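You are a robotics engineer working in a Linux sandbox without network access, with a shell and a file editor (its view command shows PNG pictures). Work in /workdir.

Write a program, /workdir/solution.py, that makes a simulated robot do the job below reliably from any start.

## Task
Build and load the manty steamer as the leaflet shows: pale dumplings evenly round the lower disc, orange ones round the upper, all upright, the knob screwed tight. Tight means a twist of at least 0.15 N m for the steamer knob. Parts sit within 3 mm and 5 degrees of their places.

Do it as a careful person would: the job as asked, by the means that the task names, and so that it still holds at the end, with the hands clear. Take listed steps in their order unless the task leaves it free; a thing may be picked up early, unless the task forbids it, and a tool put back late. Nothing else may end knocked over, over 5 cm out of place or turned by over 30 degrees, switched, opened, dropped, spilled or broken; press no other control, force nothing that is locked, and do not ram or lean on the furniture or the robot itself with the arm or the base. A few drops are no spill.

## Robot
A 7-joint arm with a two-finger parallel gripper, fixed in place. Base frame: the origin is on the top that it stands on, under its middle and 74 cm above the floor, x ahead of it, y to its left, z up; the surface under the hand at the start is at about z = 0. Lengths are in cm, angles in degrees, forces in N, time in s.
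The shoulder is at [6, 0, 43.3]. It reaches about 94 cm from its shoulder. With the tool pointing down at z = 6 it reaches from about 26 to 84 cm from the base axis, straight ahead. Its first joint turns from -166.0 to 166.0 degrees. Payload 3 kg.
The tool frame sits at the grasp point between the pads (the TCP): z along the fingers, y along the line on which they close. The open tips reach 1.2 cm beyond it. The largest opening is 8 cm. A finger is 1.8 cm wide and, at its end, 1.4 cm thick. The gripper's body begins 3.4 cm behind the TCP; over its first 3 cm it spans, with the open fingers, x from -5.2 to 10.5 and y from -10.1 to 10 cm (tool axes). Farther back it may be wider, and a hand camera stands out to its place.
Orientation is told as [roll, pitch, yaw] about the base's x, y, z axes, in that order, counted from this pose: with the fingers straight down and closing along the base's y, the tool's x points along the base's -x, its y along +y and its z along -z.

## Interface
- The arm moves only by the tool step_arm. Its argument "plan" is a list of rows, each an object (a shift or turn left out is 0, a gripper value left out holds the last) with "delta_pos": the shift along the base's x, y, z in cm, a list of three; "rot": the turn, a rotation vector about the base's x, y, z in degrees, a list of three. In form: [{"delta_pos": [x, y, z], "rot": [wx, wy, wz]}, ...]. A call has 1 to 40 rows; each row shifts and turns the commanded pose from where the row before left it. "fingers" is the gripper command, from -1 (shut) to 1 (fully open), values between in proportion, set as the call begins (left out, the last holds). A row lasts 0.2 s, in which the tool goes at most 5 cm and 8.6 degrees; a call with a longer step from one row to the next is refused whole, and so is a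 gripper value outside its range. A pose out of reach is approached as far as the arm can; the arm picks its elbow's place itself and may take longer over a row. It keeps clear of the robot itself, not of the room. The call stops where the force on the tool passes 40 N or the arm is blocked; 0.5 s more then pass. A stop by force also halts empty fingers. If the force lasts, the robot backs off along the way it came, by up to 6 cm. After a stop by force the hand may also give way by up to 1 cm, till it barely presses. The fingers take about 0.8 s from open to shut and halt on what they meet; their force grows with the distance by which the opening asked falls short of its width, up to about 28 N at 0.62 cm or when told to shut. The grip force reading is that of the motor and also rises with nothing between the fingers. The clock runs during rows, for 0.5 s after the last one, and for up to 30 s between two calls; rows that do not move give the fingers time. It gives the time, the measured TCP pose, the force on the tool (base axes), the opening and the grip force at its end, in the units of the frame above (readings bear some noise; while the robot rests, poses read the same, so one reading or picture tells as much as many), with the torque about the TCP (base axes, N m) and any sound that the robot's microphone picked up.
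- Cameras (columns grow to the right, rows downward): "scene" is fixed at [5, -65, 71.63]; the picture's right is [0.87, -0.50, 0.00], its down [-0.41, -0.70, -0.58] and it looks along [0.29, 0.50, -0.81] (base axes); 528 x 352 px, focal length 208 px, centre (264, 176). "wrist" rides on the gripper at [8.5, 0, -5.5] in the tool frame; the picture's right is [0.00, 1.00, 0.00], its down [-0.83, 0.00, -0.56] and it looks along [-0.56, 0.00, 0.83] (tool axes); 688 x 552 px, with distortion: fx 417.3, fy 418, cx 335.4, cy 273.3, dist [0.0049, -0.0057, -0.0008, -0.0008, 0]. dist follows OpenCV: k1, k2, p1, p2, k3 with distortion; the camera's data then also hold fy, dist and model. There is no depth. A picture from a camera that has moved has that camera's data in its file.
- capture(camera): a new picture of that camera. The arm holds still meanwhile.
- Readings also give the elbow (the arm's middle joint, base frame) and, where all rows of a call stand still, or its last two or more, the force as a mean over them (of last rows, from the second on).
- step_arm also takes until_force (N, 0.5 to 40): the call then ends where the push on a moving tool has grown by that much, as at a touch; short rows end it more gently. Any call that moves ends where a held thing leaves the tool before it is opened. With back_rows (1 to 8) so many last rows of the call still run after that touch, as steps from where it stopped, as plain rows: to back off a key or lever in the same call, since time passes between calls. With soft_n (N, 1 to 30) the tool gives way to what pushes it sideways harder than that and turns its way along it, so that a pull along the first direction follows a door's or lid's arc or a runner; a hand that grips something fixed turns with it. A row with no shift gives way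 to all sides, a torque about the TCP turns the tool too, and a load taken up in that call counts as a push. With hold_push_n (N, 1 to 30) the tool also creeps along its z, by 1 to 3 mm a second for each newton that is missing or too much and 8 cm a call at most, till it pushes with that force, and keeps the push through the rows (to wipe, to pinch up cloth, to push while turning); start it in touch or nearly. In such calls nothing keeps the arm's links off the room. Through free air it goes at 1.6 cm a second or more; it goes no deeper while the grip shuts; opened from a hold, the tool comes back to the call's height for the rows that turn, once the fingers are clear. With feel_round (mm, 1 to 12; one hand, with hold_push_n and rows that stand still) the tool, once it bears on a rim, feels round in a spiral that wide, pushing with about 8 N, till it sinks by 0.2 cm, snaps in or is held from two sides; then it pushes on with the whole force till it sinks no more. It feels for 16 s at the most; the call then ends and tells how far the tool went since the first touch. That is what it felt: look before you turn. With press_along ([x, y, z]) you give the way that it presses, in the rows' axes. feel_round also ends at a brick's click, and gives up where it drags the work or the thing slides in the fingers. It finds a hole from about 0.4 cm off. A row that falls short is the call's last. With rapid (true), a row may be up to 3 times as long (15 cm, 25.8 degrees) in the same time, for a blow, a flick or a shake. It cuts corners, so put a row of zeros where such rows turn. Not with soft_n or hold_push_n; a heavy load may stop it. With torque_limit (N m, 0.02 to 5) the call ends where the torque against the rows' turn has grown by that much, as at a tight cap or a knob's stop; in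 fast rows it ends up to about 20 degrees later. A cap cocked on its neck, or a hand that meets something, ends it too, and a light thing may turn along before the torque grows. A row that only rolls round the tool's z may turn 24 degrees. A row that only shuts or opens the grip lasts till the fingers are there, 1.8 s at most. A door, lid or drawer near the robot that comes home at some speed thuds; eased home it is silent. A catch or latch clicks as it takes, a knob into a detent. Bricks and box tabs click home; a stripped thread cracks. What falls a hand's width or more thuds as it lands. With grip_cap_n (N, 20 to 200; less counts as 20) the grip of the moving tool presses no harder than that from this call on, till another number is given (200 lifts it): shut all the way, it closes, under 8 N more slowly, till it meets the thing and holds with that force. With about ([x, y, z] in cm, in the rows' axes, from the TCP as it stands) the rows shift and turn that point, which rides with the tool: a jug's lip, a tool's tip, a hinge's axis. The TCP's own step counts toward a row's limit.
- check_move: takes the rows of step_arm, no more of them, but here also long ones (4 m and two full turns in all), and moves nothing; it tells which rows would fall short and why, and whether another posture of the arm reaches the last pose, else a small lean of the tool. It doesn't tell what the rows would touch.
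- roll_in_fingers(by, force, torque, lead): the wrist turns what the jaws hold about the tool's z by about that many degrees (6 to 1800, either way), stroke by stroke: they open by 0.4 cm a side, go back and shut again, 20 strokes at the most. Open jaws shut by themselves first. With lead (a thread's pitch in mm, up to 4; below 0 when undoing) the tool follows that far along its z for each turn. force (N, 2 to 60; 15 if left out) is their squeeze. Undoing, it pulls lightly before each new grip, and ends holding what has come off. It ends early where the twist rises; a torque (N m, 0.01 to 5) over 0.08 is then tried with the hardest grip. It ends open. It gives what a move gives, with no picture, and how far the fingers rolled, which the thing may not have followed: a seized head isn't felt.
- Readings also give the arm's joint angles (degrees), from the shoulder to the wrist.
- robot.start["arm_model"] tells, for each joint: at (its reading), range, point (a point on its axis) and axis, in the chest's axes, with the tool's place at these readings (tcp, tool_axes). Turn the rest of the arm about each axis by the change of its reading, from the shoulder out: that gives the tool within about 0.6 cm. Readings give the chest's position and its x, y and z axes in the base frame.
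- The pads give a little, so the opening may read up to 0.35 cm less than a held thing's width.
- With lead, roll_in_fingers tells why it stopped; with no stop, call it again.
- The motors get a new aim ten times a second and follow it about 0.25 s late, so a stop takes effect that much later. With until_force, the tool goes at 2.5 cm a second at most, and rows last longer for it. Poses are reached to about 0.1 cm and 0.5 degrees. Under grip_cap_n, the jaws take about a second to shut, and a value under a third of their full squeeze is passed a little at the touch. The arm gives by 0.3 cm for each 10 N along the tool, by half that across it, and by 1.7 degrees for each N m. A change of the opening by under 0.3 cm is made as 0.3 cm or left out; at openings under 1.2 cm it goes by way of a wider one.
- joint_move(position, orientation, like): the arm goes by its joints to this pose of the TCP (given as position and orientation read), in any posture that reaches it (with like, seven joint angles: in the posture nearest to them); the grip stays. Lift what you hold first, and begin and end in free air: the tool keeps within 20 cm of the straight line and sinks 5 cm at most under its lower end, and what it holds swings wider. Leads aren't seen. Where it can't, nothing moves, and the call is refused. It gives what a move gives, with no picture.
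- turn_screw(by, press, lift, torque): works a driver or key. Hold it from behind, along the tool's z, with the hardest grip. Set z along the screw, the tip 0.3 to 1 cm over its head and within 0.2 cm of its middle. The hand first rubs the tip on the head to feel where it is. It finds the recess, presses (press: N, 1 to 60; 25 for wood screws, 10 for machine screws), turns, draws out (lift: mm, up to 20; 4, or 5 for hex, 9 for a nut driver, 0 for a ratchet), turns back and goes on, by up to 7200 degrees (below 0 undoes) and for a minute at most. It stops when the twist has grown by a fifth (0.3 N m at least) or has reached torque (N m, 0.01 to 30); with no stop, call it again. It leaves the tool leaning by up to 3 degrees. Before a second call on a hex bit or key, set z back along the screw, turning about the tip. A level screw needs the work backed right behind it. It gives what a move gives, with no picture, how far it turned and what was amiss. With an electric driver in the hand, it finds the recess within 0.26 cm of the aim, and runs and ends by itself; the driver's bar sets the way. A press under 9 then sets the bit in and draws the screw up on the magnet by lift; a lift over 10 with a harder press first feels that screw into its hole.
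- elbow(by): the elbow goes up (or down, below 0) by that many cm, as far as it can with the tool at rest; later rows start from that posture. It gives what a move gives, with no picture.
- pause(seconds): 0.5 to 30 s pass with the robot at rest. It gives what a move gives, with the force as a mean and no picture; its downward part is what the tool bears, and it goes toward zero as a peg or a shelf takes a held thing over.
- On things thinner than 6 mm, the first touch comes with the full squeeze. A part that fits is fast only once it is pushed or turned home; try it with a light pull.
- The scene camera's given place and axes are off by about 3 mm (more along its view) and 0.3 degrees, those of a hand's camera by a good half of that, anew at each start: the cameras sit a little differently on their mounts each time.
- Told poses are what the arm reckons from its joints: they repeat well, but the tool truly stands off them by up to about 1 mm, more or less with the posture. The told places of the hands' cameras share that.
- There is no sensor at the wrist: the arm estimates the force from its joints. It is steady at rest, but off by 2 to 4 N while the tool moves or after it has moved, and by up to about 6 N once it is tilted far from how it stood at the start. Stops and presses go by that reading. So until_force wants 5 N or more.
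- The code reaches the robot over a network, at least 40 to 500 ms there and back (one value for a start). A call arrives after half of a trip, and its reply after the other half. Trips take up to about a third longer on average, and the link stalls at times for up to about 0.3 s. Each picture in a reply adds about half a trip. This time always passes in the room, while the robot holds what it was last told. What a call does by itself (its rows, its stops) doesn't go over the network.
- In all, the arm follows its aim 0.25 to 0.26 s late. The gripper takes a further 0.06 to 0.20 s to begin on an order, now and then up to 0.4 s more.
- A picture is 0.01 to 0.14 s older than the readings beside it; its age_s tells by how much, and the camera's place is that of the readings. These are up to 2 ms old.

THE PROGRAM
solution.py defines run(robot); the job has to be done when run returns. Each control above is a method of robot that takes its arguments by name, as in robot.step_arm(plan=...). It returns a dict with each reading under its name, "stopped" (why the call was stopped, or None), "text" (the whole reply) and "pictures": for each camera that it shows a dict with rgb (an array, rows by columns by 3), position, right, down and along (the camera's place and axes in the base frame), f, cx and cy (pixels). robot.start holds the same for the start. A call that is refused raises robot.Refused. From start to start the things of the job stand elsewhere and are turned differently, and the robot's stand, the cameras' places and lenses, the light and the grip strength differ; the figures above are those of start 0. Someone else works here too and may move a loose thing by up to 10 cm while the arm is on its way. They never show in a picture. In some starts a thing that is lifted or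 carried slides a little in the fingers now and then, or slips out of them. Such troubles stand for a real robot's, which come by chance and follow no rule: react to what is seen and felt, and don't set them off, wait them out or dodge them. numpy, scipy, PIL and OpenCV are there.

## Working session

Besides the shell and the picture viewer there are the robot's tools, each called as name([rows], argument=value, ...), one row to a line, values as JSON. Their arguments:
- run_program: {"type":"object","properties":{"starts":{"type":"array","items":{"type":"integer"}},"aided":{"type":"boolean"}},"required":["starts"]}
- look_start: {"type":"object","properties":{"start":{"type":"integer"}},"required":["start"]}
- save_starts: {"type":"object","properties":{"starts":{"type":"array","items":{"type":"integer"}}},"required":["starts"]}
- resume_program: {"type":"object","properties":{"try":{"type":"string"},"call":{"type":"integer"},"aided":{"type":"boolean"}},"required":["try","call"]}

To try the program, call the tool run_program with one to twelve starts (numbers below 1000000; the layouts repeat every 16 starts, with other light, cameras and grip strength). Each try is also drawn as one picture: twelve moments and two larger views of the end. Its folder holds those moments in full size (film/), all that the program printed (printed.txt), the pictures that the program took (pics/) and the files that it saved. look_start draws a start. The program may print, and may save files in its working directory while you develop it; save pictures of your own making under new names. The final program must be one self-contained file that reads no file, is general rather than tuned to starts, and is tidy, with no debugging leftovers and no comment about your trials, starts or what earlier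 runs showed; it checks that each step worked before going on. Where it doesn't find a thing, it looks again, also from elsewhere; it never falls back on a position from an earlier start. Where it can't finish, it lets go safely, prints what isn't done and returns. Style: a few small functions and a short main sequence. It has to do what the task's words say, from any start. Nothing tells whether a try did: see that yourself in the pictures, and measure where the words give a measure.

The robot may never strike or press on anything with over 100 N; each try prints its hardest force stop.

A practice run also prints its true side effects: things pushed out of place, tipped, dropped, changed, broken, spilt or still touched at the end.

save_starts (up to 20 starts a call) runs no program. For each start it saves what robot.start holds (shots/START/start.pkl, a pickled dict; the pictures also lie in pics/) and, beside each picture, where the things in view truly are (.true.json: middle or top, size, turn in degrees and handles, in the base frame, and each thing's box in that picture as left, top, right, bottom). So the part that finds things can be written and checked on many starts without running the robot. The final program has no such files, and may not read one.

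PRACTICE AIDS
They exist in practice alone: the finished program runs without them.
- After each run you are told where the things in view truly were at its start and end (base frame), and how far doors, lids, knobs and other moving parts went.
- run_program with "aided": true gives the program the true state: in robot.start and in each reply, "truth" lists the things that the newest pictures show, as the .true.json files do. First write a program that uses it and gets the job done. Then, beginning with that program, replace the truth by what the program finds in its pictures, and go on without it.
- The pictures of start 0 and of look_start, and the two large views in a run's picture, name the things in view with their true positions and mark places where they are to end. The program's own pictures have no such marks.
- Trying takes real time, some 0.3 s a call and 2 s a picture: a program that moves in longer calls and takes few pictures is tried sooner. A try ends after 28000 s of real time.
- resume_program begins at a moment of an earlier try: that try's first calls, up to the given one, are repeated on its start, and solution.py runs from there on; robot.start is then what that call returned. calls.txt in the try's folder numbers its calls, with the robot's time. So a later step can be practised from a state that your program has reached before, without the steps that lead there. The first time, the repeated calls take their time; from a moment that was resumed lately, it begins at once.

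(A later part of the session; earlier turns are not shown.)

```bash
cd /workdir && cat src/a_head.py src/b_vision.py
```

```text
"""Build and load the manty steamer: disc, pale dumplings, disc, orange dumplings, knob.

Lengths are in cm and angles in degrees, in the robot's base frame unless said otherwise.
"""
from copy import copy
from dataclasses import dataclass, replace
from itertools import islice

import cv2
import numpy as np
from scipy.ndimage import binary_opening, distance_transform_edt
from scipy.optimize import least_squares
from scipy.spatial import Delaunay
from scipy.spatial.transform import Rotation, Slerp

UP = np.array([0.0, 0.0, 1.0])
DOWN = np.diag([-1.0, 1.0, -1.0])  # the tool's axes at orientation zero


# ---------------------------------------------------------------- the parts

@dataclass(eq=False)
class Kind:
    """A round part. Colours are told as the logarithms of green, red/green and green/blue."""
    name: str
    count: int
    profile: list  # (radius, height) of the circles that span its outline
    solids: list  # (inner radius, outer radius, height) of the tubes that the hand has to miss
    contrast: tuple  # the mix of colours in which it is brighter than its surroundings
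    colours: tuple  # the lowest and highest colours inside its outline
    grip_height: float = 0.0
    opening: float = 0.0  # of the fingers, to pass over it
    soft: bool = False
    lean: float = 0.0  # how far it has tipped over
    toward: float = 0.0  # the bearing that its top has tipped to

    @property
    def radius(self):
        return max(self.profile)[0]


@dataclass(eq=False)
class Thing:
    kind: Kind
    at: np.ndarray  # the middle of its foot
    fixed: bool = False  # it has its place on the steamer for good
    short: float = 0.0  # how far the fingers stop short of their usual grip on it
    nod: float = 0.0  # how far it is to be tipped toward upright while it is carried


STEEL = (3.9, -0.2, -0.2), (6.0, 0.28, 0.3)
STAND = Kind("stand", 1, [(8.03, 0.8)], [(0, 8.0, 0.8), (0, 0.5, 14.8)], (0, -1, 0), STEEL)
DISC = Kind("disc", 2, [(10.0, 0.1), (10.0, 1.2)], [(9.6, 10.0, 1.2), (0, 1.3, 5.6)], (0, -1, 0), STEEL,
            4.5, 5.0)
PALE = Kind("pale dumpling", 5, [(2.1, 0.1), (2.53, 0.6), (2.57, 1.1), (2.33, 1.95), (1.75, 2.7), (0.65, 3.7)],
            [(0, 2.55, 2.0), (0, 1.6, 3.7)], (0.7, -2, 0), ((4.3, -0.2, -0.15), (6.0, 0.25, 0.45)), 1.5, 6.2, True)
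ORANGE = Kind("orange dumpling", 5, [(2.15, 0.2), (2.45, 0.5), (2.54, 1.2), (2.45, 2.1), (1.95, 2.8), (1.0, 3.2)],
              [(0, 2.55, 3.2)], (0, 0, 1), ((3.0, -0.05, 0.55), (6.0, 0.9, 2.0)), 1.5, 6.2, True)
KNOB = Kind("knob", 1, [(1.2, 0.0), (1.87, 2.0), (1.87, 3.3), (1.55, 3.7)], [(0, 1.9, 3.7)], (-0.4, -1, 0),
            ((0.0, -0.2, -0.3), (4.9, 0.25, 0.3)), 3.0, 5.6)
KINDS = STAND, DISC, KNOB, ORANGE, PALE
KNOB_POSES = [KNOB, replace(KNOB, grip_height=3.3, lean=180)] + [
    replace(KNOB, grip_height=2.7, opening=6.0, lean=lean, toward=toward)
    for lean in (71, 90) for toward in range(0, 360, 15)]

BOARD_TOP = 1.2
SEATS = 2.2, 7.8, 13.4  # where the lower disc, the upper disc and the knob rest on the rod
ROD_TOP = 14.8
OVER_ROD = 17.6  # a part carried at this level clears the rod even if it slides to the fingertips
DISC_FLOOR = 0.35
HOLE_RINGS = np.array([2.536, 3.894, 5.263, 6.624, 7.989, 9.078])  # radii of a disc's perforations
RING = 6.2  # radius of the circle of dumplings on the leaflet
BRIM = 5.33  # the opening at which the fingers stand just off a dumpling
SLACK = 0.19  # a dumpling that is farther from its slot is set again
KNOB_WAIST = 2.2  # a tipped knob's place is the spot under this point of its axis
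RIGHTING = 75  # how far a tipped knob is turned back in one go
KNOB_SLIDE = 0.72  # how far the knob goes down the rod before its thread bites
PITCH = 1.25  # of the thread, in mm
STROKE = 100  # how far the knob is turned with one grip
TWIST = 0.25  # N m, at which the knob counts as seated
REACH = 105.0  # no part lies farther from the robot


def polar(radius, angle, z=0.0):
    radius, angle, z = np.broadcast_arrays(radius, np.radians(angle), z)
    return np.stack([radius * np.cos(angle), radius * np.sin(angle), z], -1)


def bearing(v):
    return np.degrees(np.arctan2(v[..., 1], v[..., 0]))


def span(v):
    """The level length of a vector."""
    return np.hypot(v[..., 0], v[..., 1])


def wrap(angle):
    return (angle + 180) % 360 - 180


def turn(vector):
    return Rotation.from_rotvec(vector, degrees=True).as_matrix()


def attitude(heading, tilt):
    """Tool axes for a grip whose fingers close along a level line; a positive tilt raises the camera."""
    angles = np.stack(np.broadcast_arrays(heading, tilt), -1)
    return Rotation.from_euler("ZY", angles, degrees=True).as_matrix() @ DOWN


def circles(profile, step):
    return np.concatenate([polar(radius, np.arange(0, 360, step), z) for radius, z in profile])


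def between(rows, marks, where):
    """What lies at some places between rows of numbers that stand at these marks."""
    return np.transpose([np.interp(where, marks, column) for column in np.transpose(rows)])


def spread(corners, count):
    """So many points at even level distances along a broken line."""
    marks = np.r_[0, np.cumsum(span(np.diff(corners, axis=0)) + 1e-6)]
    return between(corners, marks, np.linspace(0, marks[-1], count))


def level_grid(middle, reach, step):
    steps = step * np.arange(-int(reach / step), int(reach / step) + 1)
    return middle + np.stack(np.meshgrid(steps, steps, 0.0), -1)[:, :, 0]


def finger_points(opening):
    """Points round both fingers, in tool axes."""
    sections = [(1.2, 1.4), (0.2, 1.4), (-0.8, 1.5), (-2.1, 2.1), (-3.4, 2.7)]
    return np.array([[x, side * (opening / 2 + y), z] for side in (-1, 1) for z, thickness in sections
                     for x in (-0.9, 0.0, 0.9) for y in np.linspace(0, thickness, 4)])


# ---------------------------------------------------------------- seeing

class View:
    """A picture of the wrist camera, freed of distortion, and the pose that it was taken from."""

    def __init__(self, picture, tcp, tool, opening, mount):
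        self.picture, self.tool = picture, tool
        self.lens = np.array([[picture["f"], 0, picture["cx"]], [0, picture.get("fy", picture["f"]), picture["cy"]],
                              [0, 0, 1.0]])
        rgb = cv2.undistort(np.float32(picture["rgb"]), self.lens, np.array(picture.get("dist", np.zeros(5))))
        red, green, blue = cv2.split(np.log(cv2.GaussianBlur(rgb, (0, 0), 0.8) + 8))
        self.colour = cv2.merge([green, red - green, green - blue])
        self.correct(mount)
        hidden = np.zeros(green.shape, np.uint8)
        for finger in np.split(tcp + finger_points(opening) @ tool.T, 2):
            cv2.fillConvexPoly(hidden, cv2.convexHull(np.int32(self.project(finger))), 1)
        hidden = cv2.dilate(hidden, np.ones((25, 25), np.uint8))
        hidden[:3] = hidden[-3:] = hidden[:, :3] = hidden[:, -3:] = 1
        self.colour[hidden > 0] = np.nan

    def correct(self, mount):
        """Allow for the camera's shift and turn on its mount (six numbers, in tool axes)."""
        self.origin = self.picture["position"] + self.tool @ mount[:3]
        self.axes = np.array([self.picture[k] for k in ("right", "down", "along")]) @ turn(self.tool @ mount[3:]).T

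    def project(self, points):
        image = (points - self.origin) @ (self.lens @ self.axes).T
        return image[..., :2] / np.maximum(image[..., 2:], 1e-3)

    def on_plane(self, pixels, point, normal=UP):
        rays = np.c_[pixels, np.ones(len(pixels))] @ np.linalg.inv(self.lens @ self.axes).T
        return self.origin + rays * ((point - self.origin) @ normal / (rays @ normal))[:, None]

    def sample(self, pixels):
        """The colours at a table of pixels; NaN outside the picture and on the fingers."""
        return cv2.remap(self.colour, np.float32(np.clip(pixels, -9, 9999)), None, cv2.INTER_LINEAR,
                         borderValue=(np.nan,) * 3)

    def from_above(self, middle, reach, cell):
        """A level square of points round this middle, and the colours that they show in."""
        points = level_grid(middle, reach, cell)
        return points, self.sample(self.project(points))


def colour_gap(first, second):
    return np.linalg.norm((first - second) * [1, 3, 2], axis=-1)


def outline(view, kind, at):
    """Points of the kind's outline, from its foot, and their outward directions in the picture."""
    if kind.lean:
        return tipped_outline(view, kind, at)
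    points = circles(kind.profile, 3)
    outward = polar(1.0, np.arange(0, 360, 6))[:, :2]
    return points[np.argmax(view.project(at + points) @ outward.T, 0)], outward


def tipped_outline(view, kind, at):
    """A tipped knob shows corners, so its points are spread evenly; the hollow of its neck is left out."""
    upright = circles(kind.profile, 3)
    points = (upright - KNOB_WAIST * UP) @ turn(polar(kind.lean, kind.toward + 90)).T
    points -= points[:, 2].min() * UP
    pixels, outward = view.project(at + points), polar(1.0, np.arange(0, 361, 6))[:, :2]
    corners = np.argmax(pixels @ outward.T, 0)
    even = spread(np.c_[pixels[corners], points[corners], outward, upright[corners, 2]], 80)
    even = even[np.abs(even[:, 7] - 1) > 0.85]
    return even[:, 2:5], even[:, 5:7]


def edge_score(view, kind, feet):
    """How well the outline is borne out, up to 1, at each of some places close together."""
    points, outward = outline(view, kind, feet.mean(0))
    pixels = view.project(feet[:, None] + points)
    across, along = (colour_gap(view.sample(pixels - step), view.sample(pixels + step)) ** 2
                     for step in (2 * outward, 2 * outward[:, ::-1] * [1, -1]))
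    seen = np.isfinite(across + along).sum(1)
    return np.nansum((across - along) / (across + along + 0.01), 1) / np.maximum(seen, 0.7 * len(points))


def snap_to_edges(view, kind, at):
    """Shift a place by a few pixels so that the outline lies on the picture's edges."""
    points, outward = outline(view, kind, at)
    pixels, offsets = view.project(at + points), np.arange(-6, 6.1, 0.5)
    colours = view.sample(pixels[:, None] + offsets[:, None] * outward[:, None])
    gap = np.nan_to_num(colour_gap(colours[:, :-4], colours[:, 4:]))
    weight = np.clip(gap.max(1) / 0.15, 0, 1) * np.isfinite(colours).all((1, 2))
    edges = pixels + offsets[2:-2][gap.argmax(1), None] * outward

    def misfit(shift):
        return weight * ((view.project(at + [*shift, 0] + points) - edges) * outward).sum(1)
    return at + [*least_squares(misfit, np.zeros(2), loss="soft_l1").x, 0]


def fit_outline(view, kind, near, reach):
    """The best place for the kind within reach of a guess at the same height, and its score."""
    for width, step in ((reach, 0.12), (0.45, 0.05)):
        feet = level_grid(near, width, step).reshape(-1, 3)
        near = feet[edge_score(view, kind, feet).argmax()]
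    at = snap_to_edges(view, kind, near)
    return at, edge_score(view, kind, at[None])[0] - 0.05 * bool(kind.lean)  # in doubt, a thing is upright


def round_spots(view, kind, level):
    """Rough places all over the picture where something as wide as the kind stands on this level."""
    (radius, height), cell = max(kind.profile), 0.25
    grid, colours = view.from_above(np.r_[view.origin[:2], level + height], 70, cell)
    flat = cv2.GaussianBlur(colours @ np.float32(kind.contrast), (0, 0), 1)
    slope = np.nan_to_num(np.stack(np.gradient(flat)))
    slope /= np.sqrt((slope ** 2).sum(0) + 0.03 ** 2)
    size = int(radius / cell) + 3
    offset = np.mgrid[-size:size + 1, -size:size + 1]
    distance = np.maximum(np.hypot(*offset), 1)
    ring = np.exp(-(distance - radius / cell) ** 2)
    votes = -sum(cv2.filter2D(s, -1, o / distance * ring / ring.sum()) for s, o in zip(slope, offset))
    peaks = (votes > 0.45) & (votes == cv2.dilate(votes, np.ones((9, 9), np.uint8)))
    return grid[peaks] - height * UP


def holes(view, floor, reach):
    """The pixels of dark spots as large as a disc's holes, on a level floor within reach of this point."""
    cell = 0.05
    points, colours = view.from_above(floor, reach, cell)
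    shade = np.nan_to_num(colours[..., 0], nan=0.0)
    dark = cv2.morphologyEx(shade, cv2.MORPH_BLACKHAT, cv2.getStructuringElement(cv2.MORPH_ELLIPSE, (19, 19)))
    _, _, stats, middles = cv2.connectedComponentsWithStats(np.uint8((dark > 0.5) | (shade == 0)))
    width, height, area = stats[:, 2:].T
    middles = middles[(area > 25) & (area < 170) & (area > 0.55 * width * height)]
    return view.project(points[0, 0] + cell * np.c_[middles, np.zeros(len(middles))])


def ring_misfit(view, pixels, floor, normal=UP):
    """How far each spot lies from the nearest ring of holes of a disc whose floor has this middle."""
    radii = np.linalg.norm(view.on_plane(pixels, floor, normal) - floor, axis=1)
    return radii - HOLE_RINGS[np.abs(radii[:, None] - HOLE_RINGS).argmin(1)]


def fit_disc(view, near, reach=1.5):
    """A disc's foot, its axis and the pixels of its holes, from a guess of the foot; None if it isn't there."""
    floor = near + DISC_FLOOR * UP
    pixels = holes(view, floor, reach + 10)
    spots = view.on_plane(pixels, floor)
    for width, step in ((reach, 0.25), (0.3, 0.1)):
        floors = level_grid(floor, width, step).reshape(-1, 3)
        off = np.abs(span(spots - floors[:, None])[..., None] - HOLE_RINGS).min(-1)
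        floor = floors[np.exp(-(off / 0.25) ** 2).sum(1).argmax()]
    if (span(spots - floor) < 9.5).sum() < 25:
        return None

    def pose(x):
        return floor + x[:3], turn([*x[3:], 0]) @ UP
    x = np.zeros(5)
    for slack in (0.15, 0.03):
        x = least_squares(lambda x: ring_misfit(view, pixels, *pose(x)), x, loss="arctan", f_scale=slack).x
    floor, axis = pose(x)
    good = np.abs(ring_misfit(view, pixels, floor, axis)) < 0.04
    on_disc = np.linalg.norm(view.on_plane(pixels, floor, axis) - floor, axis=1) < 9.4
    if good.sum() < max(25, 0.5 * on_disc.sum()) or np.linalg.norm(x[:3]) > 2.5:
        return None
    return floor - DISC_FLOOR * axis, axis, pixels[good]


def in_sight(view, kind, at):
    """Whether nearly all of a thing's outline would show in the picture."""
    points, _ = outline(view, kind, at)
    return np.isfinite(view.sample(view.project(at + points)[None])[0, :, 0]).mean() > 0.85


def has_colours(view, kind, at):
    inside = view.sample(view.project(at + circles(kind.profile, 15) * [0.6, 0.6, 1])[None])[0]
    lowest, highest = kind.colours
    return ((inside > lowest) & (inside < highest)).all(1).mean() > 0.55


def agreed_fit(views, kind, near):
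    """How well the nearest views bear out a thing of the kind at about this place, and that thing."""
    nearest = sorted((view for view in views if in_sight(view, kind, near)), key=lambda view: span(view.origin - near))
    fits = sorted((fit_outline(view, kind, near, 1.2) for view in nearest[:3]), key=lambda fit: -fit[1])[:2]
    return sum(score for _, score in fits) / (len(fits) + 0.05), Thing(kind, fits[0][0] if fits else near)


def sightings(views, kind, levels, ground):
    """The things of the kind that the views agree on, the surest first, each after its score.

    They are sought on these levels, and ground(views, spot) tells what one would really stand on.
    """
    found, poses = [], KNOB_POSES if kind is KNOB else [kind]
    for view, spot in [(view, spot) for view in views for level in levels for spot in round_spots(view, kind, level)]:
        level = ground(views, spot)
        spot = np.r_[view.on_plane(view.project(spot[None]), level * UP)[0, :2], level]
        if span(spot) > REACH or any(span(spot - thing.at) < 1.0 for _, thing in found):
            continue
        at, score = fit_outline(view, kind, spot, 1.5)
        likely = score > (0.4 if kind is KNOB else 0.55) and in_sight(view, kind, at)
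        if likely and has_colours(view, kind, at) and ground(views, at) == level:
            found.append(max((agreed_fit(views, pose, at) for pose in poses), key=lambda fit: fit[0]))
    return sorted(found, key=lambda sighting: -sighting[0])
```

```bash
cd /workdir && cat src/c_arm.py src/d_plan.py
```

```text
# ---------------------------------------------------------------- the arm

class Setback(Exception):
    """A step did not go as planned."""


class Kinematics:
    """The arm's model; every method takes a batch of postures or poses."""

    def __init__(self, start):
        model = start["arm_model"]
        self.at = np.array(model["at"])
        self.axes = np.array(model["axis"]) / np.linalg.norm(model["axis"], axis=1, keepdims=True)
        self.points = np.array(model["point"] + [model["tcp"]]) + start["chest position"]
        self.tool = Rotation.from_matrix(np.transpose(model["tool_axes"])).as_matrix()
        self.low, self.high = np.transpose(model["range"])
        self.shoulder = self.points[0]

    def forward(self, q):
        """The joints' points followed by the TCP, the joints' axes, and the tool's axes."""
        frame = np.broadcast_to(np.eye(3), (len(q), 3, 3))
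        points, axes = [np.broadcast_to(self.shoulder, (len(q), 3))], []
        for j in range(7):
            axes.append(frame @ self.axes[j])
            frame = frame @ turn((q[:, j, None] - self.at[j]) * self.axes[j])
            points.append(points[-1] + frame @ (self.points[j + 1] - self.points[j]))
        return np.stack(points, 1), np.stack(axes, 1), frame @ self.tool

    def solve(self, tcp, tool, q, rounds, elbow_up=0.0):
        """Postures near q for these poses, and whether they reach them."""
        for left in range(rounds, -1, -1):
            points, axes, now = self.forward(q)
            error = np.c_[(tcp - points[:, 7]) / 30, Rotation.from_matrix(tool @ now.swapaxes(1, 2)).as_rotvec()]
            if not left:
                return q, np.linalg.norm(error, axis=1) < 0.003
            effect = np.concatenate([np.cross(axes, points[:, 7:] - points[:, :7]) / 30, axes], 2)
            used = (2 * q - self.low - self.high) / (self.high - self.low)
            step = -(0.15 * used ** 9 + elbow_up * used * [0, 0, 0.3, 0, 0.05, 0, 0]) * (left > 4)
            damping = (3e-4 + 0.05 * (error ** 2).sum(1))[:, None, None] * np.eye(6)
            rest = error[..., None] - effect.swapaxes(1, 2) @ step[..., None]
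            step = step + (effect @ np.linalg.solve(effect.swapaxes(1, 2) @ effect + damping, rest))[..., 0]
            step /= np.maximum(1, np.abs(step).max(1, keepdims=True) / 0.4)
            q = np.clip(q + np.degrees(step), self.low + 2, self.high - 2)

    def posture(self, tcp, tool):
        """Postures with the elbow up for these poses, and whether they reach them."""
        q = np.tile([0.0, 25, 0, 115, 0, 35, 0], (len(tool), 1))
        q[:, 0] = bearing(tcp - 20 * tool[:, :, 2] - self.shoulder)
        q[:, 6] = wrap(q[:, 0] - bearing(tool[:, :, 1]) + 135) - 45
        return self.solve(tcp, tool, q, 35, elbow_up=1.0)

    def margin(self, q):
        return np.minimum(q - self.low, self.high - q).min(-1)


def rows_through(tcps, turns):
    rots = (turns[1:] * turns[:-1].inv()).as_rotvec(degrees=True)
    return [{"delta_pos": shift.tolist(), "rot": rot.tolist()} for shift, rot in zip(np.diff(tcps, axis=0), rots)]


class Arm:
    """The robot's controls, in absolute poses."""

    def __init__(self, robot):
        self.robot, self.model = robot, Kinematics(robot.start)
        self.mount = np.zeros(6)
        self.load, self.trail = None, []  # the thing in the fingers, and the poses since it was gripped
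        self.note(robot.start)

    def note(self, reply):
        self.reply, self.tcp, self.opening = reply, np.array(reply["position"]), reply["gripper_width"]
        self.tool = Rotation.from_euler("xyz", reply["orientation"], degrees=True).as_matrix() @ DOWN
        self.q = np.array(reply["joint angles"])
        return reply["stopped"]

    def follow(self, tcps, tools, speed=3.5, **options):
        """Glide through these poses at up to so many cm a row; tells how many of them it has left behind."""
        way = np.vstack([self.tcp, tcps])
        turns = Rotation.from_matrix(np.concatenate([[self.tool], tools]))
        rows = np.maximum(np.linalg.norm(np.diff(way, axis=0), axis=1) / speed,
                          np.degrees((turns[1:] * turns[:-1].inv()).magnitude()) / 7.5)
        marks = np.r_[0, np.cumsum(rows + 1e-6)]
        for begin, end in zip(*[np.linspace(0, marks[-1], int(marks[-1] / 24) + 2)[k:] for k in (0, 1)]):
            s = np.linspace(0, 1, int(1.5 * (end - begin)) + 4)
            s = np.clip(begin + (end - begin) * s * s * (3 - 2 * s), 0, marks[-1])
            plan = rows_through(between(way, marks, s), Slerp(marks, turns)(s))
            if self.note(self.robot.step_arm(plan=plan, **options)):
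                break
        behind = (np.linalg.norm(way - self.tcp, axis=1) + 5 * (turns * Rotation.from_matrix(self.tool.T)).magnitude()).argmin()
        self.trail += list(zip(way, turns.as_matrix()))[:behind + 1]
        return behind

    def move(self, tcp, **options):
        self.follow([tcp], [self.tool], **options)

    def go(self, tcps, tools, **options):
        """Like follow, for a way that has to be gone to its end. A lightly held load may pass for lost."""
        tcps, tools = np.reshape(tcps, (-1, 3)), np.reshape(tools, (-1, 3, 3))
        for _ in range(8):
            behind = min(self.follow(tcps, tools, **options), len(tcps) - 1)
            stopped = self.reply["stopped"]
            if not (stopped and "left the tool" in stopped and self.holds()):
                break
            tcps, tools = tcps[behind:], tools[behind:]
        if stopped or np.linalg.norm(self.tcp - tcps[-1]) > 1.0:
            raise Setback(stopped or "the arm fell short")

    def can_go(self, tcps, tools):
        plan = rows_through(np.vstack([self.tcp, tcps]), Rotation.from_matrix(np.concatenate([[self.tool], tools])))
        return "fall short" not in self.robot.check_move(plan=plan)["text"]

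    def settle(self, tcp, tool):
        """Take out what a move has left of the way to a pose."""
        for _ in range(3):
            if np.linalg.norm(tcp - self.tcp) < 0.04 and np.abs(tool - self.tool).max() < 0.004:
                break
            self.go(tcp, tool, speed=1.0)

    def swing(self, tcp, tool):
        """Go by the joints to a pose high over the table, with the elbow up."""
        orientation = Rotation.from_matrix(tool @ DOWN).as_euler("xyz", degrees=True).tolist()
        like = self.model.posture(tcp, tool[None])[0][0].tolist()
        if self.note(self.robot.joint_move(position=tcp.tolist(), orientation=orientation, like=like)):
            raise Setback(self.reply["stopped"])

    def fingers(self, opening, cap=20):
        self.note(self.robot.step_arm(plan=[{}], fingers=opening / 4 - 1, grip_cap_n=cap))

    def rest(self):
        self.note(self.robot.step_arm(plan=[{}]))
        return self.reply

    def holds(self):
        """Whether the load is between the fingers."""
        if self.load and self.load.kind.soft:
            grip = np.mean([self.rest()["grasp_force"] for _ in range(6)])
            log('     holds', grip, self.opening)
            return grip > 0.22
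        return bool(self.load) and self.rest()["gripper_width"] > 1.5

    def open(self, opening):
        if abs(opening - self.opening) > 0.25:
            self.fingers(opening)
            self.rest()

    def look(self):
        picture = self.robot.capture(camera="wrist")["pictures"]["wrist"]
        return View(picture, self.tcp, self.tool, self.opening, self.mount)


# ---------------------------------------------------------------- finding a way

def box_points(low, high):
    """Points on a box's faces."""
    ticks = [np.linspace(a, b, int((b - a) / 1.4) + 2) for a, b in zip(low, high)]
    points = np.stack(np.meshgrid(*ticks), -1).reshape(-1, 3)
    return points[((points == low) | (points == high)).any(1)]


HAND = np.vstack([  # in tool axes: the palm, the box on its back, the camera, its stalk and the flange
    box_points((-2.05, -10.1, -9.8), (2.05, 10.1, -3.4)),
    box_points((-5.2, -1.6, -8.2), (-3.0, 1.6, -4.8)),
    box_points((-1.2, -1.3, -2.35), (1.2, 1.3, 0.0)) @ turn([0, -34, 0]).T + [8.25, 0, -5.65],
    np.linspace((3.0, 0, -8.5), (7.0, 0, -7.0), 4),
    polar(4.4, np.arange(0, 360, 20), -10.7)])
WRIST = np.array([[0, 0, -14.5, 4.6], [0, 0, -20, 4.6], [0, 0, -25, 4.6], [-4.4, -4.4, -13.4, 2.9]])  # balls
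PLATE = np.array([[-18.7, -12.7, 7.3], [14.2, 21.2, 9.7]])  # that the arm stands on
COLUMN = np.array([[6.0, 0.0, 8.5, 50.0], [-1.0, 0.0, 10.0, 24.0]])  # the arm's foot: x, y, radius and top
CELLS = np.dstack([*np.mgrid[-70:130, -130:130], np.zeros((200, 260))])  # of the table's maps
CAMERA = np.array([8.5, 0, -5.5])  # in tool axes
ALL_TILTS = -50, -42, -35, -28, -20, -10, 0, 10, 20, 30, 37, 44, 51
ATTEMPTS = 14
HOVER = 7.0  # how far before a grip the hand stops to look
HIGH = 32.0  # from this height up the hand is clear of everything on the table
GATE = 14.0  # a low load goes round the rod at this distance


def look_up(chart, points):
    cell = np.clip(np.int32(points - CELLS[0, 0] + 0.5), 0, np.subtract(CELLS.shape, 1))
    return chart[cell[..., 0], cell[..., 1]]


class Table:
    """What is known of the table and the things on it."""

    def __init__(self):
        self.things = []
        self.phase = 0.0  # the bearing of the rings' first slot
        self.setbacks = 0
        self.room = None  # how far each cell is from anything tall
        self.top_room = None  # how far it is from the end of the bare top

    def all(self, kind):
        return [thing for thing in self.things if thing.kind.name == kind.name]

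    def loose(self, kind):
        return [thing for thing in self.all(kind) if not thing.fixed]

    @property
    def rod(self):
        return self.all(STAND)[0].at

    @property
    def top(self):
        """The highest disc on the rod, or else the stand."""
        return max(self.all(STAND) + [disc for disc in self.all(DISC) if disc.fixed], key=lambda thing: thing.at[2])

    def on_steamer(self, thing):
        return thing.kind is STAND or span(thing.at - self.rod) < 10 and thing.at[2] > SEATS[0] - 0.1

    def close_stack(self):
        """A part has gone on the rod: all that is on the steamer by now stays as it is."""
        for thing in self.things:
            thing.fixed = self.on_steamer(thing)

    def ground(self, views, spot):
        """The height of what a small thing at this spot stands on: a disc, a board or the red table."""
        under = [disc.at[2] + DISC_FLOOR for disc in self.all(DISC) if span(spot - disc.at) < 9.5]
        ring = spot * [1, 1, 0] + circles([(3.3, BOARD_TOP)], 10)
        red = np.array([view.sample(view.project(ring[None])) for view in views]) @ [0, 1, -1]
        return max(under) if under else 0.0 if (red > 0.35).sum() > (red < 0.35).sum() else BOARD_TOP

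    def room_among_things(self, things):
        return np.min([span(CELLS - thing.at) - thing.kind.radius for thing in things], 0)

    def make_maps(self, views):
        """What hides the reddish table or floor in every view, and is no part, is tall; the top lies among the parts."""
        colours = np.array([view.sample(view.project(CELLS)) for view in views])
        open_view = [cv2.morphologyEx(np.uint8(red > 0.22), cv2.MORPH_OPEN, np.ones((5, 5))) for red in colours[..., 1]]
        tall = (np.isfinite(colours[..., 1]).sum(0) > 1) & ~np.any(open_view, 0)
        tall &= (CELLS[..., 0] > PLATE[1, 0] + 1) | (np.abs(CELLS[..., 1]) > 32)
        tall &= self.room_among_things(self.things) > 3
        self.room = np.minimum(distance_transform_edt(~binary_opening(tall, np.ones((7, 7)))), 99)
        outlines = np.vstack([thing.at + circles(thing.kind.profile, 30) for thing in self.things])
        among = Delaunay(outlines[:, :2]).find_simplex(CELLS[..., :2]) >= 0
        bare = (colours @ [0, 1, -1] > 0.35).any(0) | (self.room_among_things(self.all(DISC)) < 1)
        self.top_room = distance_transform_edt(bare & among)

    def free_places(self, shoulder):
        """A few places on the bare top that are easy to work at, the best first."""
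        room = np.minimum(self.top_room + 2, self.room_among_things(self.things))
        merit = np.minimum(room, 10) + np.minimum(span(CELLS - self.rod), 26) / 2
        merit = np.where(room > 6, merit - np.abs(span(CELLS - shoulder) - 50) / 5, -np.inf)
        for _ in range(3):
            if np.isfinite(merit.max()):
                place = CELLS.reshape(-1, 3)[merit.argmax()]
                merit[span(CELLS - place) < 12] = -np.inf
                yield place

    def distance(self, points, without=None):
        """From each point to the nearest obstacle but the table top."""
        nearest = look_up(self.room, points) - 1.0
        beyond = np.maximum(PLATE[0] - points, points - PLATE[1])
        nearest = np.minimum(nearest, np.linalg.norm(np.maximum(beyond, 0), axis=-1))
        tubes = [(*thing.at[:2], inner, outer, thing.at[2] + height) for thing in self.things
                 for inner, outer, height in thing.kind.solids if thing is not without or inner]
        for x, y, inner, outer, top in tubes:
            low = points[..., 2] < top + 4
            radius, z = span(points[low] - [x, y, 0]), points[low][:, 2]
            aside = np.maximum(np.maximum(radius - outer, inner - radius), 0)
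            nearest[low] = np.minimum(nearest[low], np.hypot(aside, np.maximum(z - top, 0)))
        return nearest

    def clearance(self, model, q, opening, thing, floor=0.0):
        """The least room round the fingers, hand and forearm in each posture, not counting the thing."""
        joints, axes, tool = model.forward(q)

        def placed(points):
            return joints[:, 7:] + points @ tool.swapaxes(1, 2)
        elbow, wrist = joints[:, 3:4], joints[:, 4:5]
        body = np.concatenate([placed(HAND), placed(WRIST[:, :3]), wrist + axes[:, 5:6] * [[-4], [4]],
                               wrist + (elbow - wrist) * [[0.2], [0.4]]], 1)
        radii = np.r_[np.zeros(len(HAND)), WRIST[:, 3], [6.0] * 4]
        floor = np.where(look_up(self.top_room, body) > 2, floor, max(floor, BOARD_TOP))
        room = np.minimum(self.distance(body, thing), body[..., 2] - floor)
        for x, y, radius, top in COLUMN:
            room = np.minimum(room, np.maximum(span(body - [x, y, 0]) - radius, body[..., 2] - top))
        fingers = self.distance(placed(finger_points(opening)), thing) + 0.3
        camera = span(placed(CAMERA[None]) - model.shoulder) - 11.5  # the robot keeps it well off itself
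        return np.hstack([room - radii, fingers, camera]).min(1)


@dataclass
class Route:
    """A way to take a thing and bring it over its goal, as poses of the hand."""
    thing: Thing
    goal: np.ndarray
    tcps: np.ndarray
    tools: np.ndarray
    cost: float


def grip_point(thing, foot, tool):
    """Where the TCP holds a thing: as low as the fingertips allow."""
    tips = 1.2 * np.abs(tool[..., 2, 2]) + 0.9 * np.abs(tool[..., 2, 0])
    return foot + np.maximum(thing.kind.grip_height, tips + 0.3)[..., None] * UP - thing.short * tool[..., 2]


def high_point(model, tcp, tool):
    """A place high over this one where the arm is at ease with the tool held that way."""
    wrist = tcp - 20 * tool[..., 2] - model.shoulder
    outward = np.clip(span(wrist), 40, 58) - span(wrist)
    return tcp * [1, 1, 0] + polar(outward, bearing(wrist), HIGH)


def carry_way(start, goal, rod, level):
    """Places of a load's foot, from over the start to over the goal; a goal beside the rod is met from outside."""
    corners = [start, goal]
    if 1 < span(goal - rod) < GATE and span(goal - start) > 3:
        first, radius = bearing(start - rod), GATE if level < goal[2] + 4.5 else RING + 1
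        corners[1:1] = rod + polar(radius, first + np.linspace(0, wrap(bearing(goal - rod) - first), 9))
    return spread(corners, 21) * [1, 1, 0] + level * UP


def strain(model, q, reached, clearance):
    """A cost for postures that are cramped or near a joint's limit; infinite for those that won't do."""
    cost = 6 * np.maximum(2.0 - clearance, 0) ** 2 + (np.maximum(16 - model.margin(q), 0) / 5) ** 2
    cost += (np.maximum(42 - q[:, 3], 0) / 5) ** 2 + (q[:, 2] / 60) ** 2
    return np.where(reached & (clearance > 0.45), cost, np.inf)


def rate_grips(model, table, thing, foot, tools):
    """The postures that hold the thing with its foot at this place, and their costs."""
    q, reached = model.posture(grip_point(thing, foot, tools), tools)
    clearance = np.zeros(len(q))
    clearance[reached] = table.clearance(model, q[reached], thing.kind.opening, thing, foot[2])
    return q, strain(model, q, reached, clearance)


def rate_way(model, table, thing, q, tcps, tools):
    """Track some ways, each from its posture: the last postures and the worst cost on each way."""
    worst = np.zeros(len(q))
    for tcp, tool in zip(tcps.swapaxes(0, 1), tools.swapaxes(0, 1)):
        q, reached = model.solve(tcp, tool, q, 6)
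        worst = np.maximum(worst, strain(model, q, reached, table.clearance(model, q, thing.kind.opening, thing)))
    return q, worst


def rate_exit(model, table, thing, q, foot, tools):
    """Rate the way between a grip and the high pose."""
    grips = grip_point(thing, foot, tools)
    hovers = grips - HOVER * tools[:, :, 2]
    way = np.concatenate([np.linspace(grips, hovers, 4)[1:], np.linspace(hovers, high_point(model, hovers, tools), 6)])
    return rate_way(model, table, thing, q, way.swapaxes(0, 1), np.repeat(tools[:, None], len(way), 1))[1]


def boxed_in(model, table, thing):
    """Whether the hand could no longer get at a thing once the steamer beside it is built up to its turn."""
    later = copy(table)
    seats = SEATS[:1 if thing.kind is PALE else 2]
    later.things = table.all(STAND) + [Thing(DISC, table.rod + seat * UP) for seat in seats]
    tools = attitude(*(a.ravel() for a in np.meshgrid(np.arange(0, 360, 7.5), ALL_TILTS)))
    q, cost = rate_grips(model, later, thing, thing.at, tools)
    best = np.argsort(cost)[:20]
    return np.isinf(cost[best] + rate_exit(model, later, thing, q[best], thing.at, tools[best])).all()


def load_way(thing, goal, rod, level, tool, spin, nod):
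    """The poses of the hand from the lift of a thing to the level over its goal; it spins and nods on the way."""
    lift = thing.at - 2.5 * tool[:, 2] + UP  # back along the tool, from under what overhangs
    feet = np.vstack([lift, carry_way(lift, goal, rod, level)])
    done = np.clip(np.linspace(-0.05, 1.15, len(feet)), 0, 1)[:, None]
    tools = turn(done * spin * UP) @ tool @ turn(done * [0, nod, 0])
    return grip_point(thing, feet, tools), tools


def nods_rightly(thing, heading, tilt):
    """For each pair of a grip to take a thing and one to put it: whether it tips the thing as is wanted."""
    nod = tilt - tilt[:, None]
    if not thing.nod or thing.kind.lean == 180:
        return np.abs(np.abs(nod) - thing.nod) <= thing.nod / 15
    along = np.cos(np.radians(heading - thing.kind.toward))[:, None]
    return (np.abs(along) > 0.99) & (np.abs(nod + thing.nod * along) <= thing.nod / 15)


def plan_routes(model, table, thing, goal, tilts, level):
    """Routes that bring a thing's foot to the goal, over at least this level, the easiest first."""
    heading, tilt = (a.ravel() for a in np.meshgrid(np.arange(0, 360, 7.5), tilts))
    tools = attitude(heading, tilt)
    q_take, cost_take = rate_grips(model, table, thing, thing.at, tools)
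    cost_take += table.setbacks * (1 + np.cos(np.radians(heading + 137 * table.setbacks)))  # try from another side
    q_put, cost_put = rate_grips(model, table, thing, goal, tools)
    cost = cost_take[:, None] + cost_put + (np.abs(tilt) / 15)[:, None] + np.abs(q_take[:, None] - q_put).sum(-1) / 100
    cost[~nods_rightly(thing, heading, tilt)] = np.inf
    order = np.argsort(cost, axis=None)[:np.isfinite(cost).sum()]
    for batch, extra in [(order[:30], 0), (order[:30], 5), (order[30:330:5], 0), (order[:600:10], 10)]:
        if not len(batch):
            continue
        take, put = np.unravel_index(batch, cost.shape)
        by_joints = (q_put[put] - q_take[take]) @ [1, 0, 1, 0, 0, 0, -1]
        spins = by_joints + wrap(heading[put] - heading[take] - by_joints)
        tcps, held = map(np.array, zip(*[load_way(thing, goal, table.rod, level + extra, *turns)
                                         for turns in zip(tools[take], spins, tilt[put] - tilt[take])]))
        way_in = rate_exit(model, table, thing, q_take[take], thing.at, tools[take])
        q, carrying = rate_way(model, table, thing, q_take[take], tcps, held)
        descent = grip_point(thing, goal + [2 * UP, 0 * UP], held[:, -2:])
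        q, lowering = rate_way(model, table, thing, q, descent, held[:, -2:])
        way_out = rate_exit(model, table, thing, q, goal, tools[put])
        total = cost[take, put] + way_in + np.maximum(carrying, lowering) + way_out
        for i in np.argsort(total)[:np.isfinite(total).sum()][:9:4]:
            yield Route(thing, goal, tcps[i], held[i], total[i])
```

```bash
cd /workdir && cat src/e_find.py src/z_dev.py
```

```text
# ---------------------------------------------------------------- taking stock

def rise(arm):
    """Bring the hand up to where it is clear of everything."""
    if arm.tcp[2] < HIGH - 1:
        arm.go(high_point(arm.model, arm.tcp, arm.tool), arm.tool)


def travel(arm, tcp, tool):
    """Bring the empty hand to a pose, from above."""
    rise(arm)
    high = tcp if tcp[2] >= HIGH else high_point(arm.model, tcp, tool)
    arm.swing(high, tool)
    if tcp[2] < HIGH:
        arm.go(tcp, tool)


def locate(view, thing, reach=1.5):
    """Bring a thing's place up to date from a close picture; tells how far it has changed."""
    if thing.kind is DISC:
        at, axis, _ = fit_disc(view, thing.at, reach) or (None, None, None)
        seen = at is not None and abs(at[2] - thing.at[2]) < 0.6 and span(axis) < 0.07
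        log_seen(view, thing, at, float(seen))
    else:
        at, score = fit_outline(view, thing.kind, thing.at, reach)
        seen = score > (0.3 if span(at - thing.at) < 0.3 else 0.45)
        log_seen(view, thing, at, score)
    if not seen:
        raise Setback(f"the {thing.kind.name} is not where it was")
    change = (at - thing.at) * [1, 1, 0]
    thing.at = thing.at + change
    return change


def locate_steamer(view, table, reach=1.5):
    others = [thing for thing in table.things if table.on_steamer(thing) and thing is not table.top]
    change = locate(view, table.top, reach)
    for thing in others:
        thing.at = thing.at + change


def view_from_above(arm, at, height):
    """A picture straight down on a place."""
    tool = attitude(bearing(at - arm.model.shoulder), 34)
    arm.open(8.0)
    travel(arm, at * [1, 1, 0] + height * UP - tool @ CAMERA * [1, 1, 0], tool)
    return arm.look()


def overview(arm, turned):
    """Pictures of the whole table from high up."""
    views = []
    arm.open(8.0)
    for radius, tilt, azimuths in ((34, 30, range(-72, 73, 36)), (52, 8, range(66, -67, -22))):
        for azimuth in np.add(azimuths, turned):
            travel(arm, arm.model.shoulder * [1, 1, 0] + polar(radius, azimuth, 44), attitude(azimuth, tilt))
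            views.append(arm.look())
    return views


def find_loose_parts(views, table):
    table.things = [thing for thing in table.things if thing.fixed]
    for kind in KINDS:
        if len(table.all(kind)) == kind.count:
            continue
        if kind in (STAND, DISC):
            found = sightings(views, kind, [0.0], lambda views, spot: 0.0)
        else:
            floors = [disc.at[2] + DISC_FLOOR for disc in table.all(DISC) if disc is table.top]
            found = sightings(views, kind, [BOARD_TOP] + floors, table.ground)
        log('found', kind.name, [(round(float(s), 2), *t.at.round(1).tolist(), t.kind.lean, t.kind.toward) for s, t in found][:kind.count + 2] if DEV['surveys'] else [round(float(s), 2) for s, a in found])
        for score, new in found:
            taken = any(np.linalg.norm(new.at - thing.at) < (10 if kind is DISC else 4) for thing in table.things)
            if score > 0.6 and not taken and len(table.all(kind)) < kind.count:
                table.things.append(new)
    DEV['surveys'] += 1
    return [kind.name for kind in KINDS if len(table.all(kind)) < kind.count]


def survey(arm, table):
    """Find all the parts; tells the pictures that it took."""
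    views = []
    if any(thing.fixed for thing in table.things):
        views.append(view_from_above(arm, table.rod, 28))
        locate_steamer(views[0], table, reach=11)
    for turned in (0, 11, -11):
        views += overview(arm, turned)
        missing = find_loose_parts(views, table)
        if not missing:
            return views
    raise Setback(f"a {missing[0]} is nowhere to be seen")


def calibrate(arm, table):
    """Find how the camera sits on its mount, from a disc's holes seen from several sides."""
    disc = min(table.all(DISC), key=lambda disc: abs(span(disc.at - arm.model.shoulder) - 45))
    heading, views = bearing(disc.at - arm.model.shoulder), []
    for spin, tilt in ((120, 0), (30, 0), (-60, 0), (0, 45)):
        travel(arm, disc.at + 16 * UP, attitude(heading + spin, tilt))
        views.append(arm.look())
    fits = [fit_disc(view, disc.at) for view in views]
    if not all(fits):
        raise Setback("the disc is not where it was")

    def misfit(x):
        for view in views:
            view.correct(x[:6])
        floor = disc.at + [*x[6:], DISC_FLOOR]
        return np.concatenate([ring_misfit(view, fit[2], floor) for view, fit in zip(views, fits)] + [0.15 * x[:6]])
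    best = least_squares(misfit, np.zeros(8), loss="soft_l1", f_scale=0.03)
    log('calib', best.x, np.std(best.fun))
    if np.std(best.fun) > 0.06:
        raise Setback("the pictures of the disc don't agree")
    arm.mount = best.x[:6]


def take_stock(arm, table):
    """Find the parts; the first time, also calibrate the camera and map the table."""
    views = survey(arm, table)
    if table.room is None:
        calibrate(arm, table)
        for view in views:
            view.correct(arm.mount)
        if find_loose_parts(views, table):
            views = survey(arm, table)
        table.make_maps(views)
        table.phase = bearing(table.rod - arm.model.shoulder)




# ---------------------------------------------------------------- DEV
import pickle, traceback
np.set_printoptions(precision=2, suppress=True, linewidth=200)
NAMES = {STAND: 'steamer stand', DISC: 'steamer disc', PALE: 'meat dumpling', ORANGE: 'pumpkin dumpling', KNOB: 'steamer knob'}
DEV = dict(truth=[], calls=0, pics=0, views=[], surveys=0)
def log(*a): print(f"[{DEV['calls']}/{DEV['pics']}]", *[round(float(x), 3) if isinstance(x, (float, np.floating)) else x for x in a])
def desc(r): return f"t{np.degrees(np.arcsin(r.tools[0][2,0])):.0f}{'>%.0f' % np.degrees(np.arcsin(r.tools[-1][2,0])) if r.thing.nod else ''} h{wrap(bearing(r.tools[0][:,1])-90):.0f}>{wrap(bearing(r.tools[-1][:,1])-90):.0f} l{r.tcps[-1][2]:.0f} c{r.cost:.0f}"
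def log_held(arm, view):
    foot = arm.tcp - grip_point(arm.load, np.zeros(3), arm.tool); t = truth(arm.load.kind, arm.tcp)
    at, score = fit_outline(view, arm.load.kind, foot, 1.0)
    log('     held', at - foot, score, None if t is None else t - [*foot, 0, 0])
def truth(kind, near):
    T = [t for t in DEV['truth'] if t['name'] == {k.name: n for k, n in NAMES.items()}[kind.name]]
    if not T: return None
    t = min(T, key=lambda t: span(np.array(t['centre']) - near))
    return np.array([*t['centre'][:2], t['foot_top_z'][0], t['tilt'], t['yaw']])
def log_seen(view, thing, at, score):
    t = truth(thing.kind, thing.at)
    log('  seen', thing.kind.name, score, at, 'err', None if t is None or at is None else at - t[:3], None if t is None else t[3:])
def cheat(thing):
    t = truth(thing.kind, thing.at)
    if t is not None and np.linalg.norm(t[:3] - thing.at) < .6 and t[3] < 5:
        log('CHEAT'); return t[:3]
SKIP = ('clock','position','orientation','contact_force','moment','gripper_width','grasp_force','joint angles','elbow','chest position','chest axes')
def extra(d): return [l for l in d['text'].split('\n') if l.split(':')[0] not in SKIP and not l.startswith(('joints allow', 'mean force', 'stopped', 'stops so far'))]
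def show(arm, tag):
    d = arm.reply
    log('  ', tag, 'F', d['contact_force'], 'M', d['moment'], 'w', d['gripper_width'], 'g', d['grasp_force'], np.int32(d['joint angles']))
class Spy:
    def __init__(s, r): s.r = r; s.start = r.start; s.Refused = r.Refused
    def __getattr__(s, n):
        def f(**k):
            d = getattr(s.r, n)(**k); DEV['calls'] += 1
            if n == 'capture':
                DEV['pics'] += 1; DEV['truth'] = d.get('truth') or []
            elif n == 'check_move':
                if 'every' not in d['text']: log('      >', d['text'][:150])
            elif d.get('stopped') or extra(d): log('      >', n, d.get('stopped'), extra(d), d['position'] if 'left' in str(d.get('stopped')) else '')
            if n == 'capture':
                for t in DEV['truth']:
                    if t['name'] in NAMES.values() and t['tilt'] > 8 and (key := (t['name'], round(t['tilt'] / 20))) not in DEV:
                        DEV[key] = 1; log('TILTED', t['name'], t['centre'], t['tilt'])
            return d
        return f
_look = Arm.look
def look(s):
    v = _look(s); DEV['views'].append(dict(n=DEV['pics'], tcp=s.tcp, tool=s.tool, opening=s.opening, mount=s.mount, truth=DEV['truth'], pic={k: x for k, x in v.picture.items() if k != 'rgb'})); return v
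Arm.look = look
_run = run
def run(robot):
    try: _run(Spy(robot))
    except Exception: log('EXC', traceback.format_exc()[-900:])
    pickle.dump(DEV['views'], open('views.pkl', 'wb'))
    print('\n' * 3000)
```

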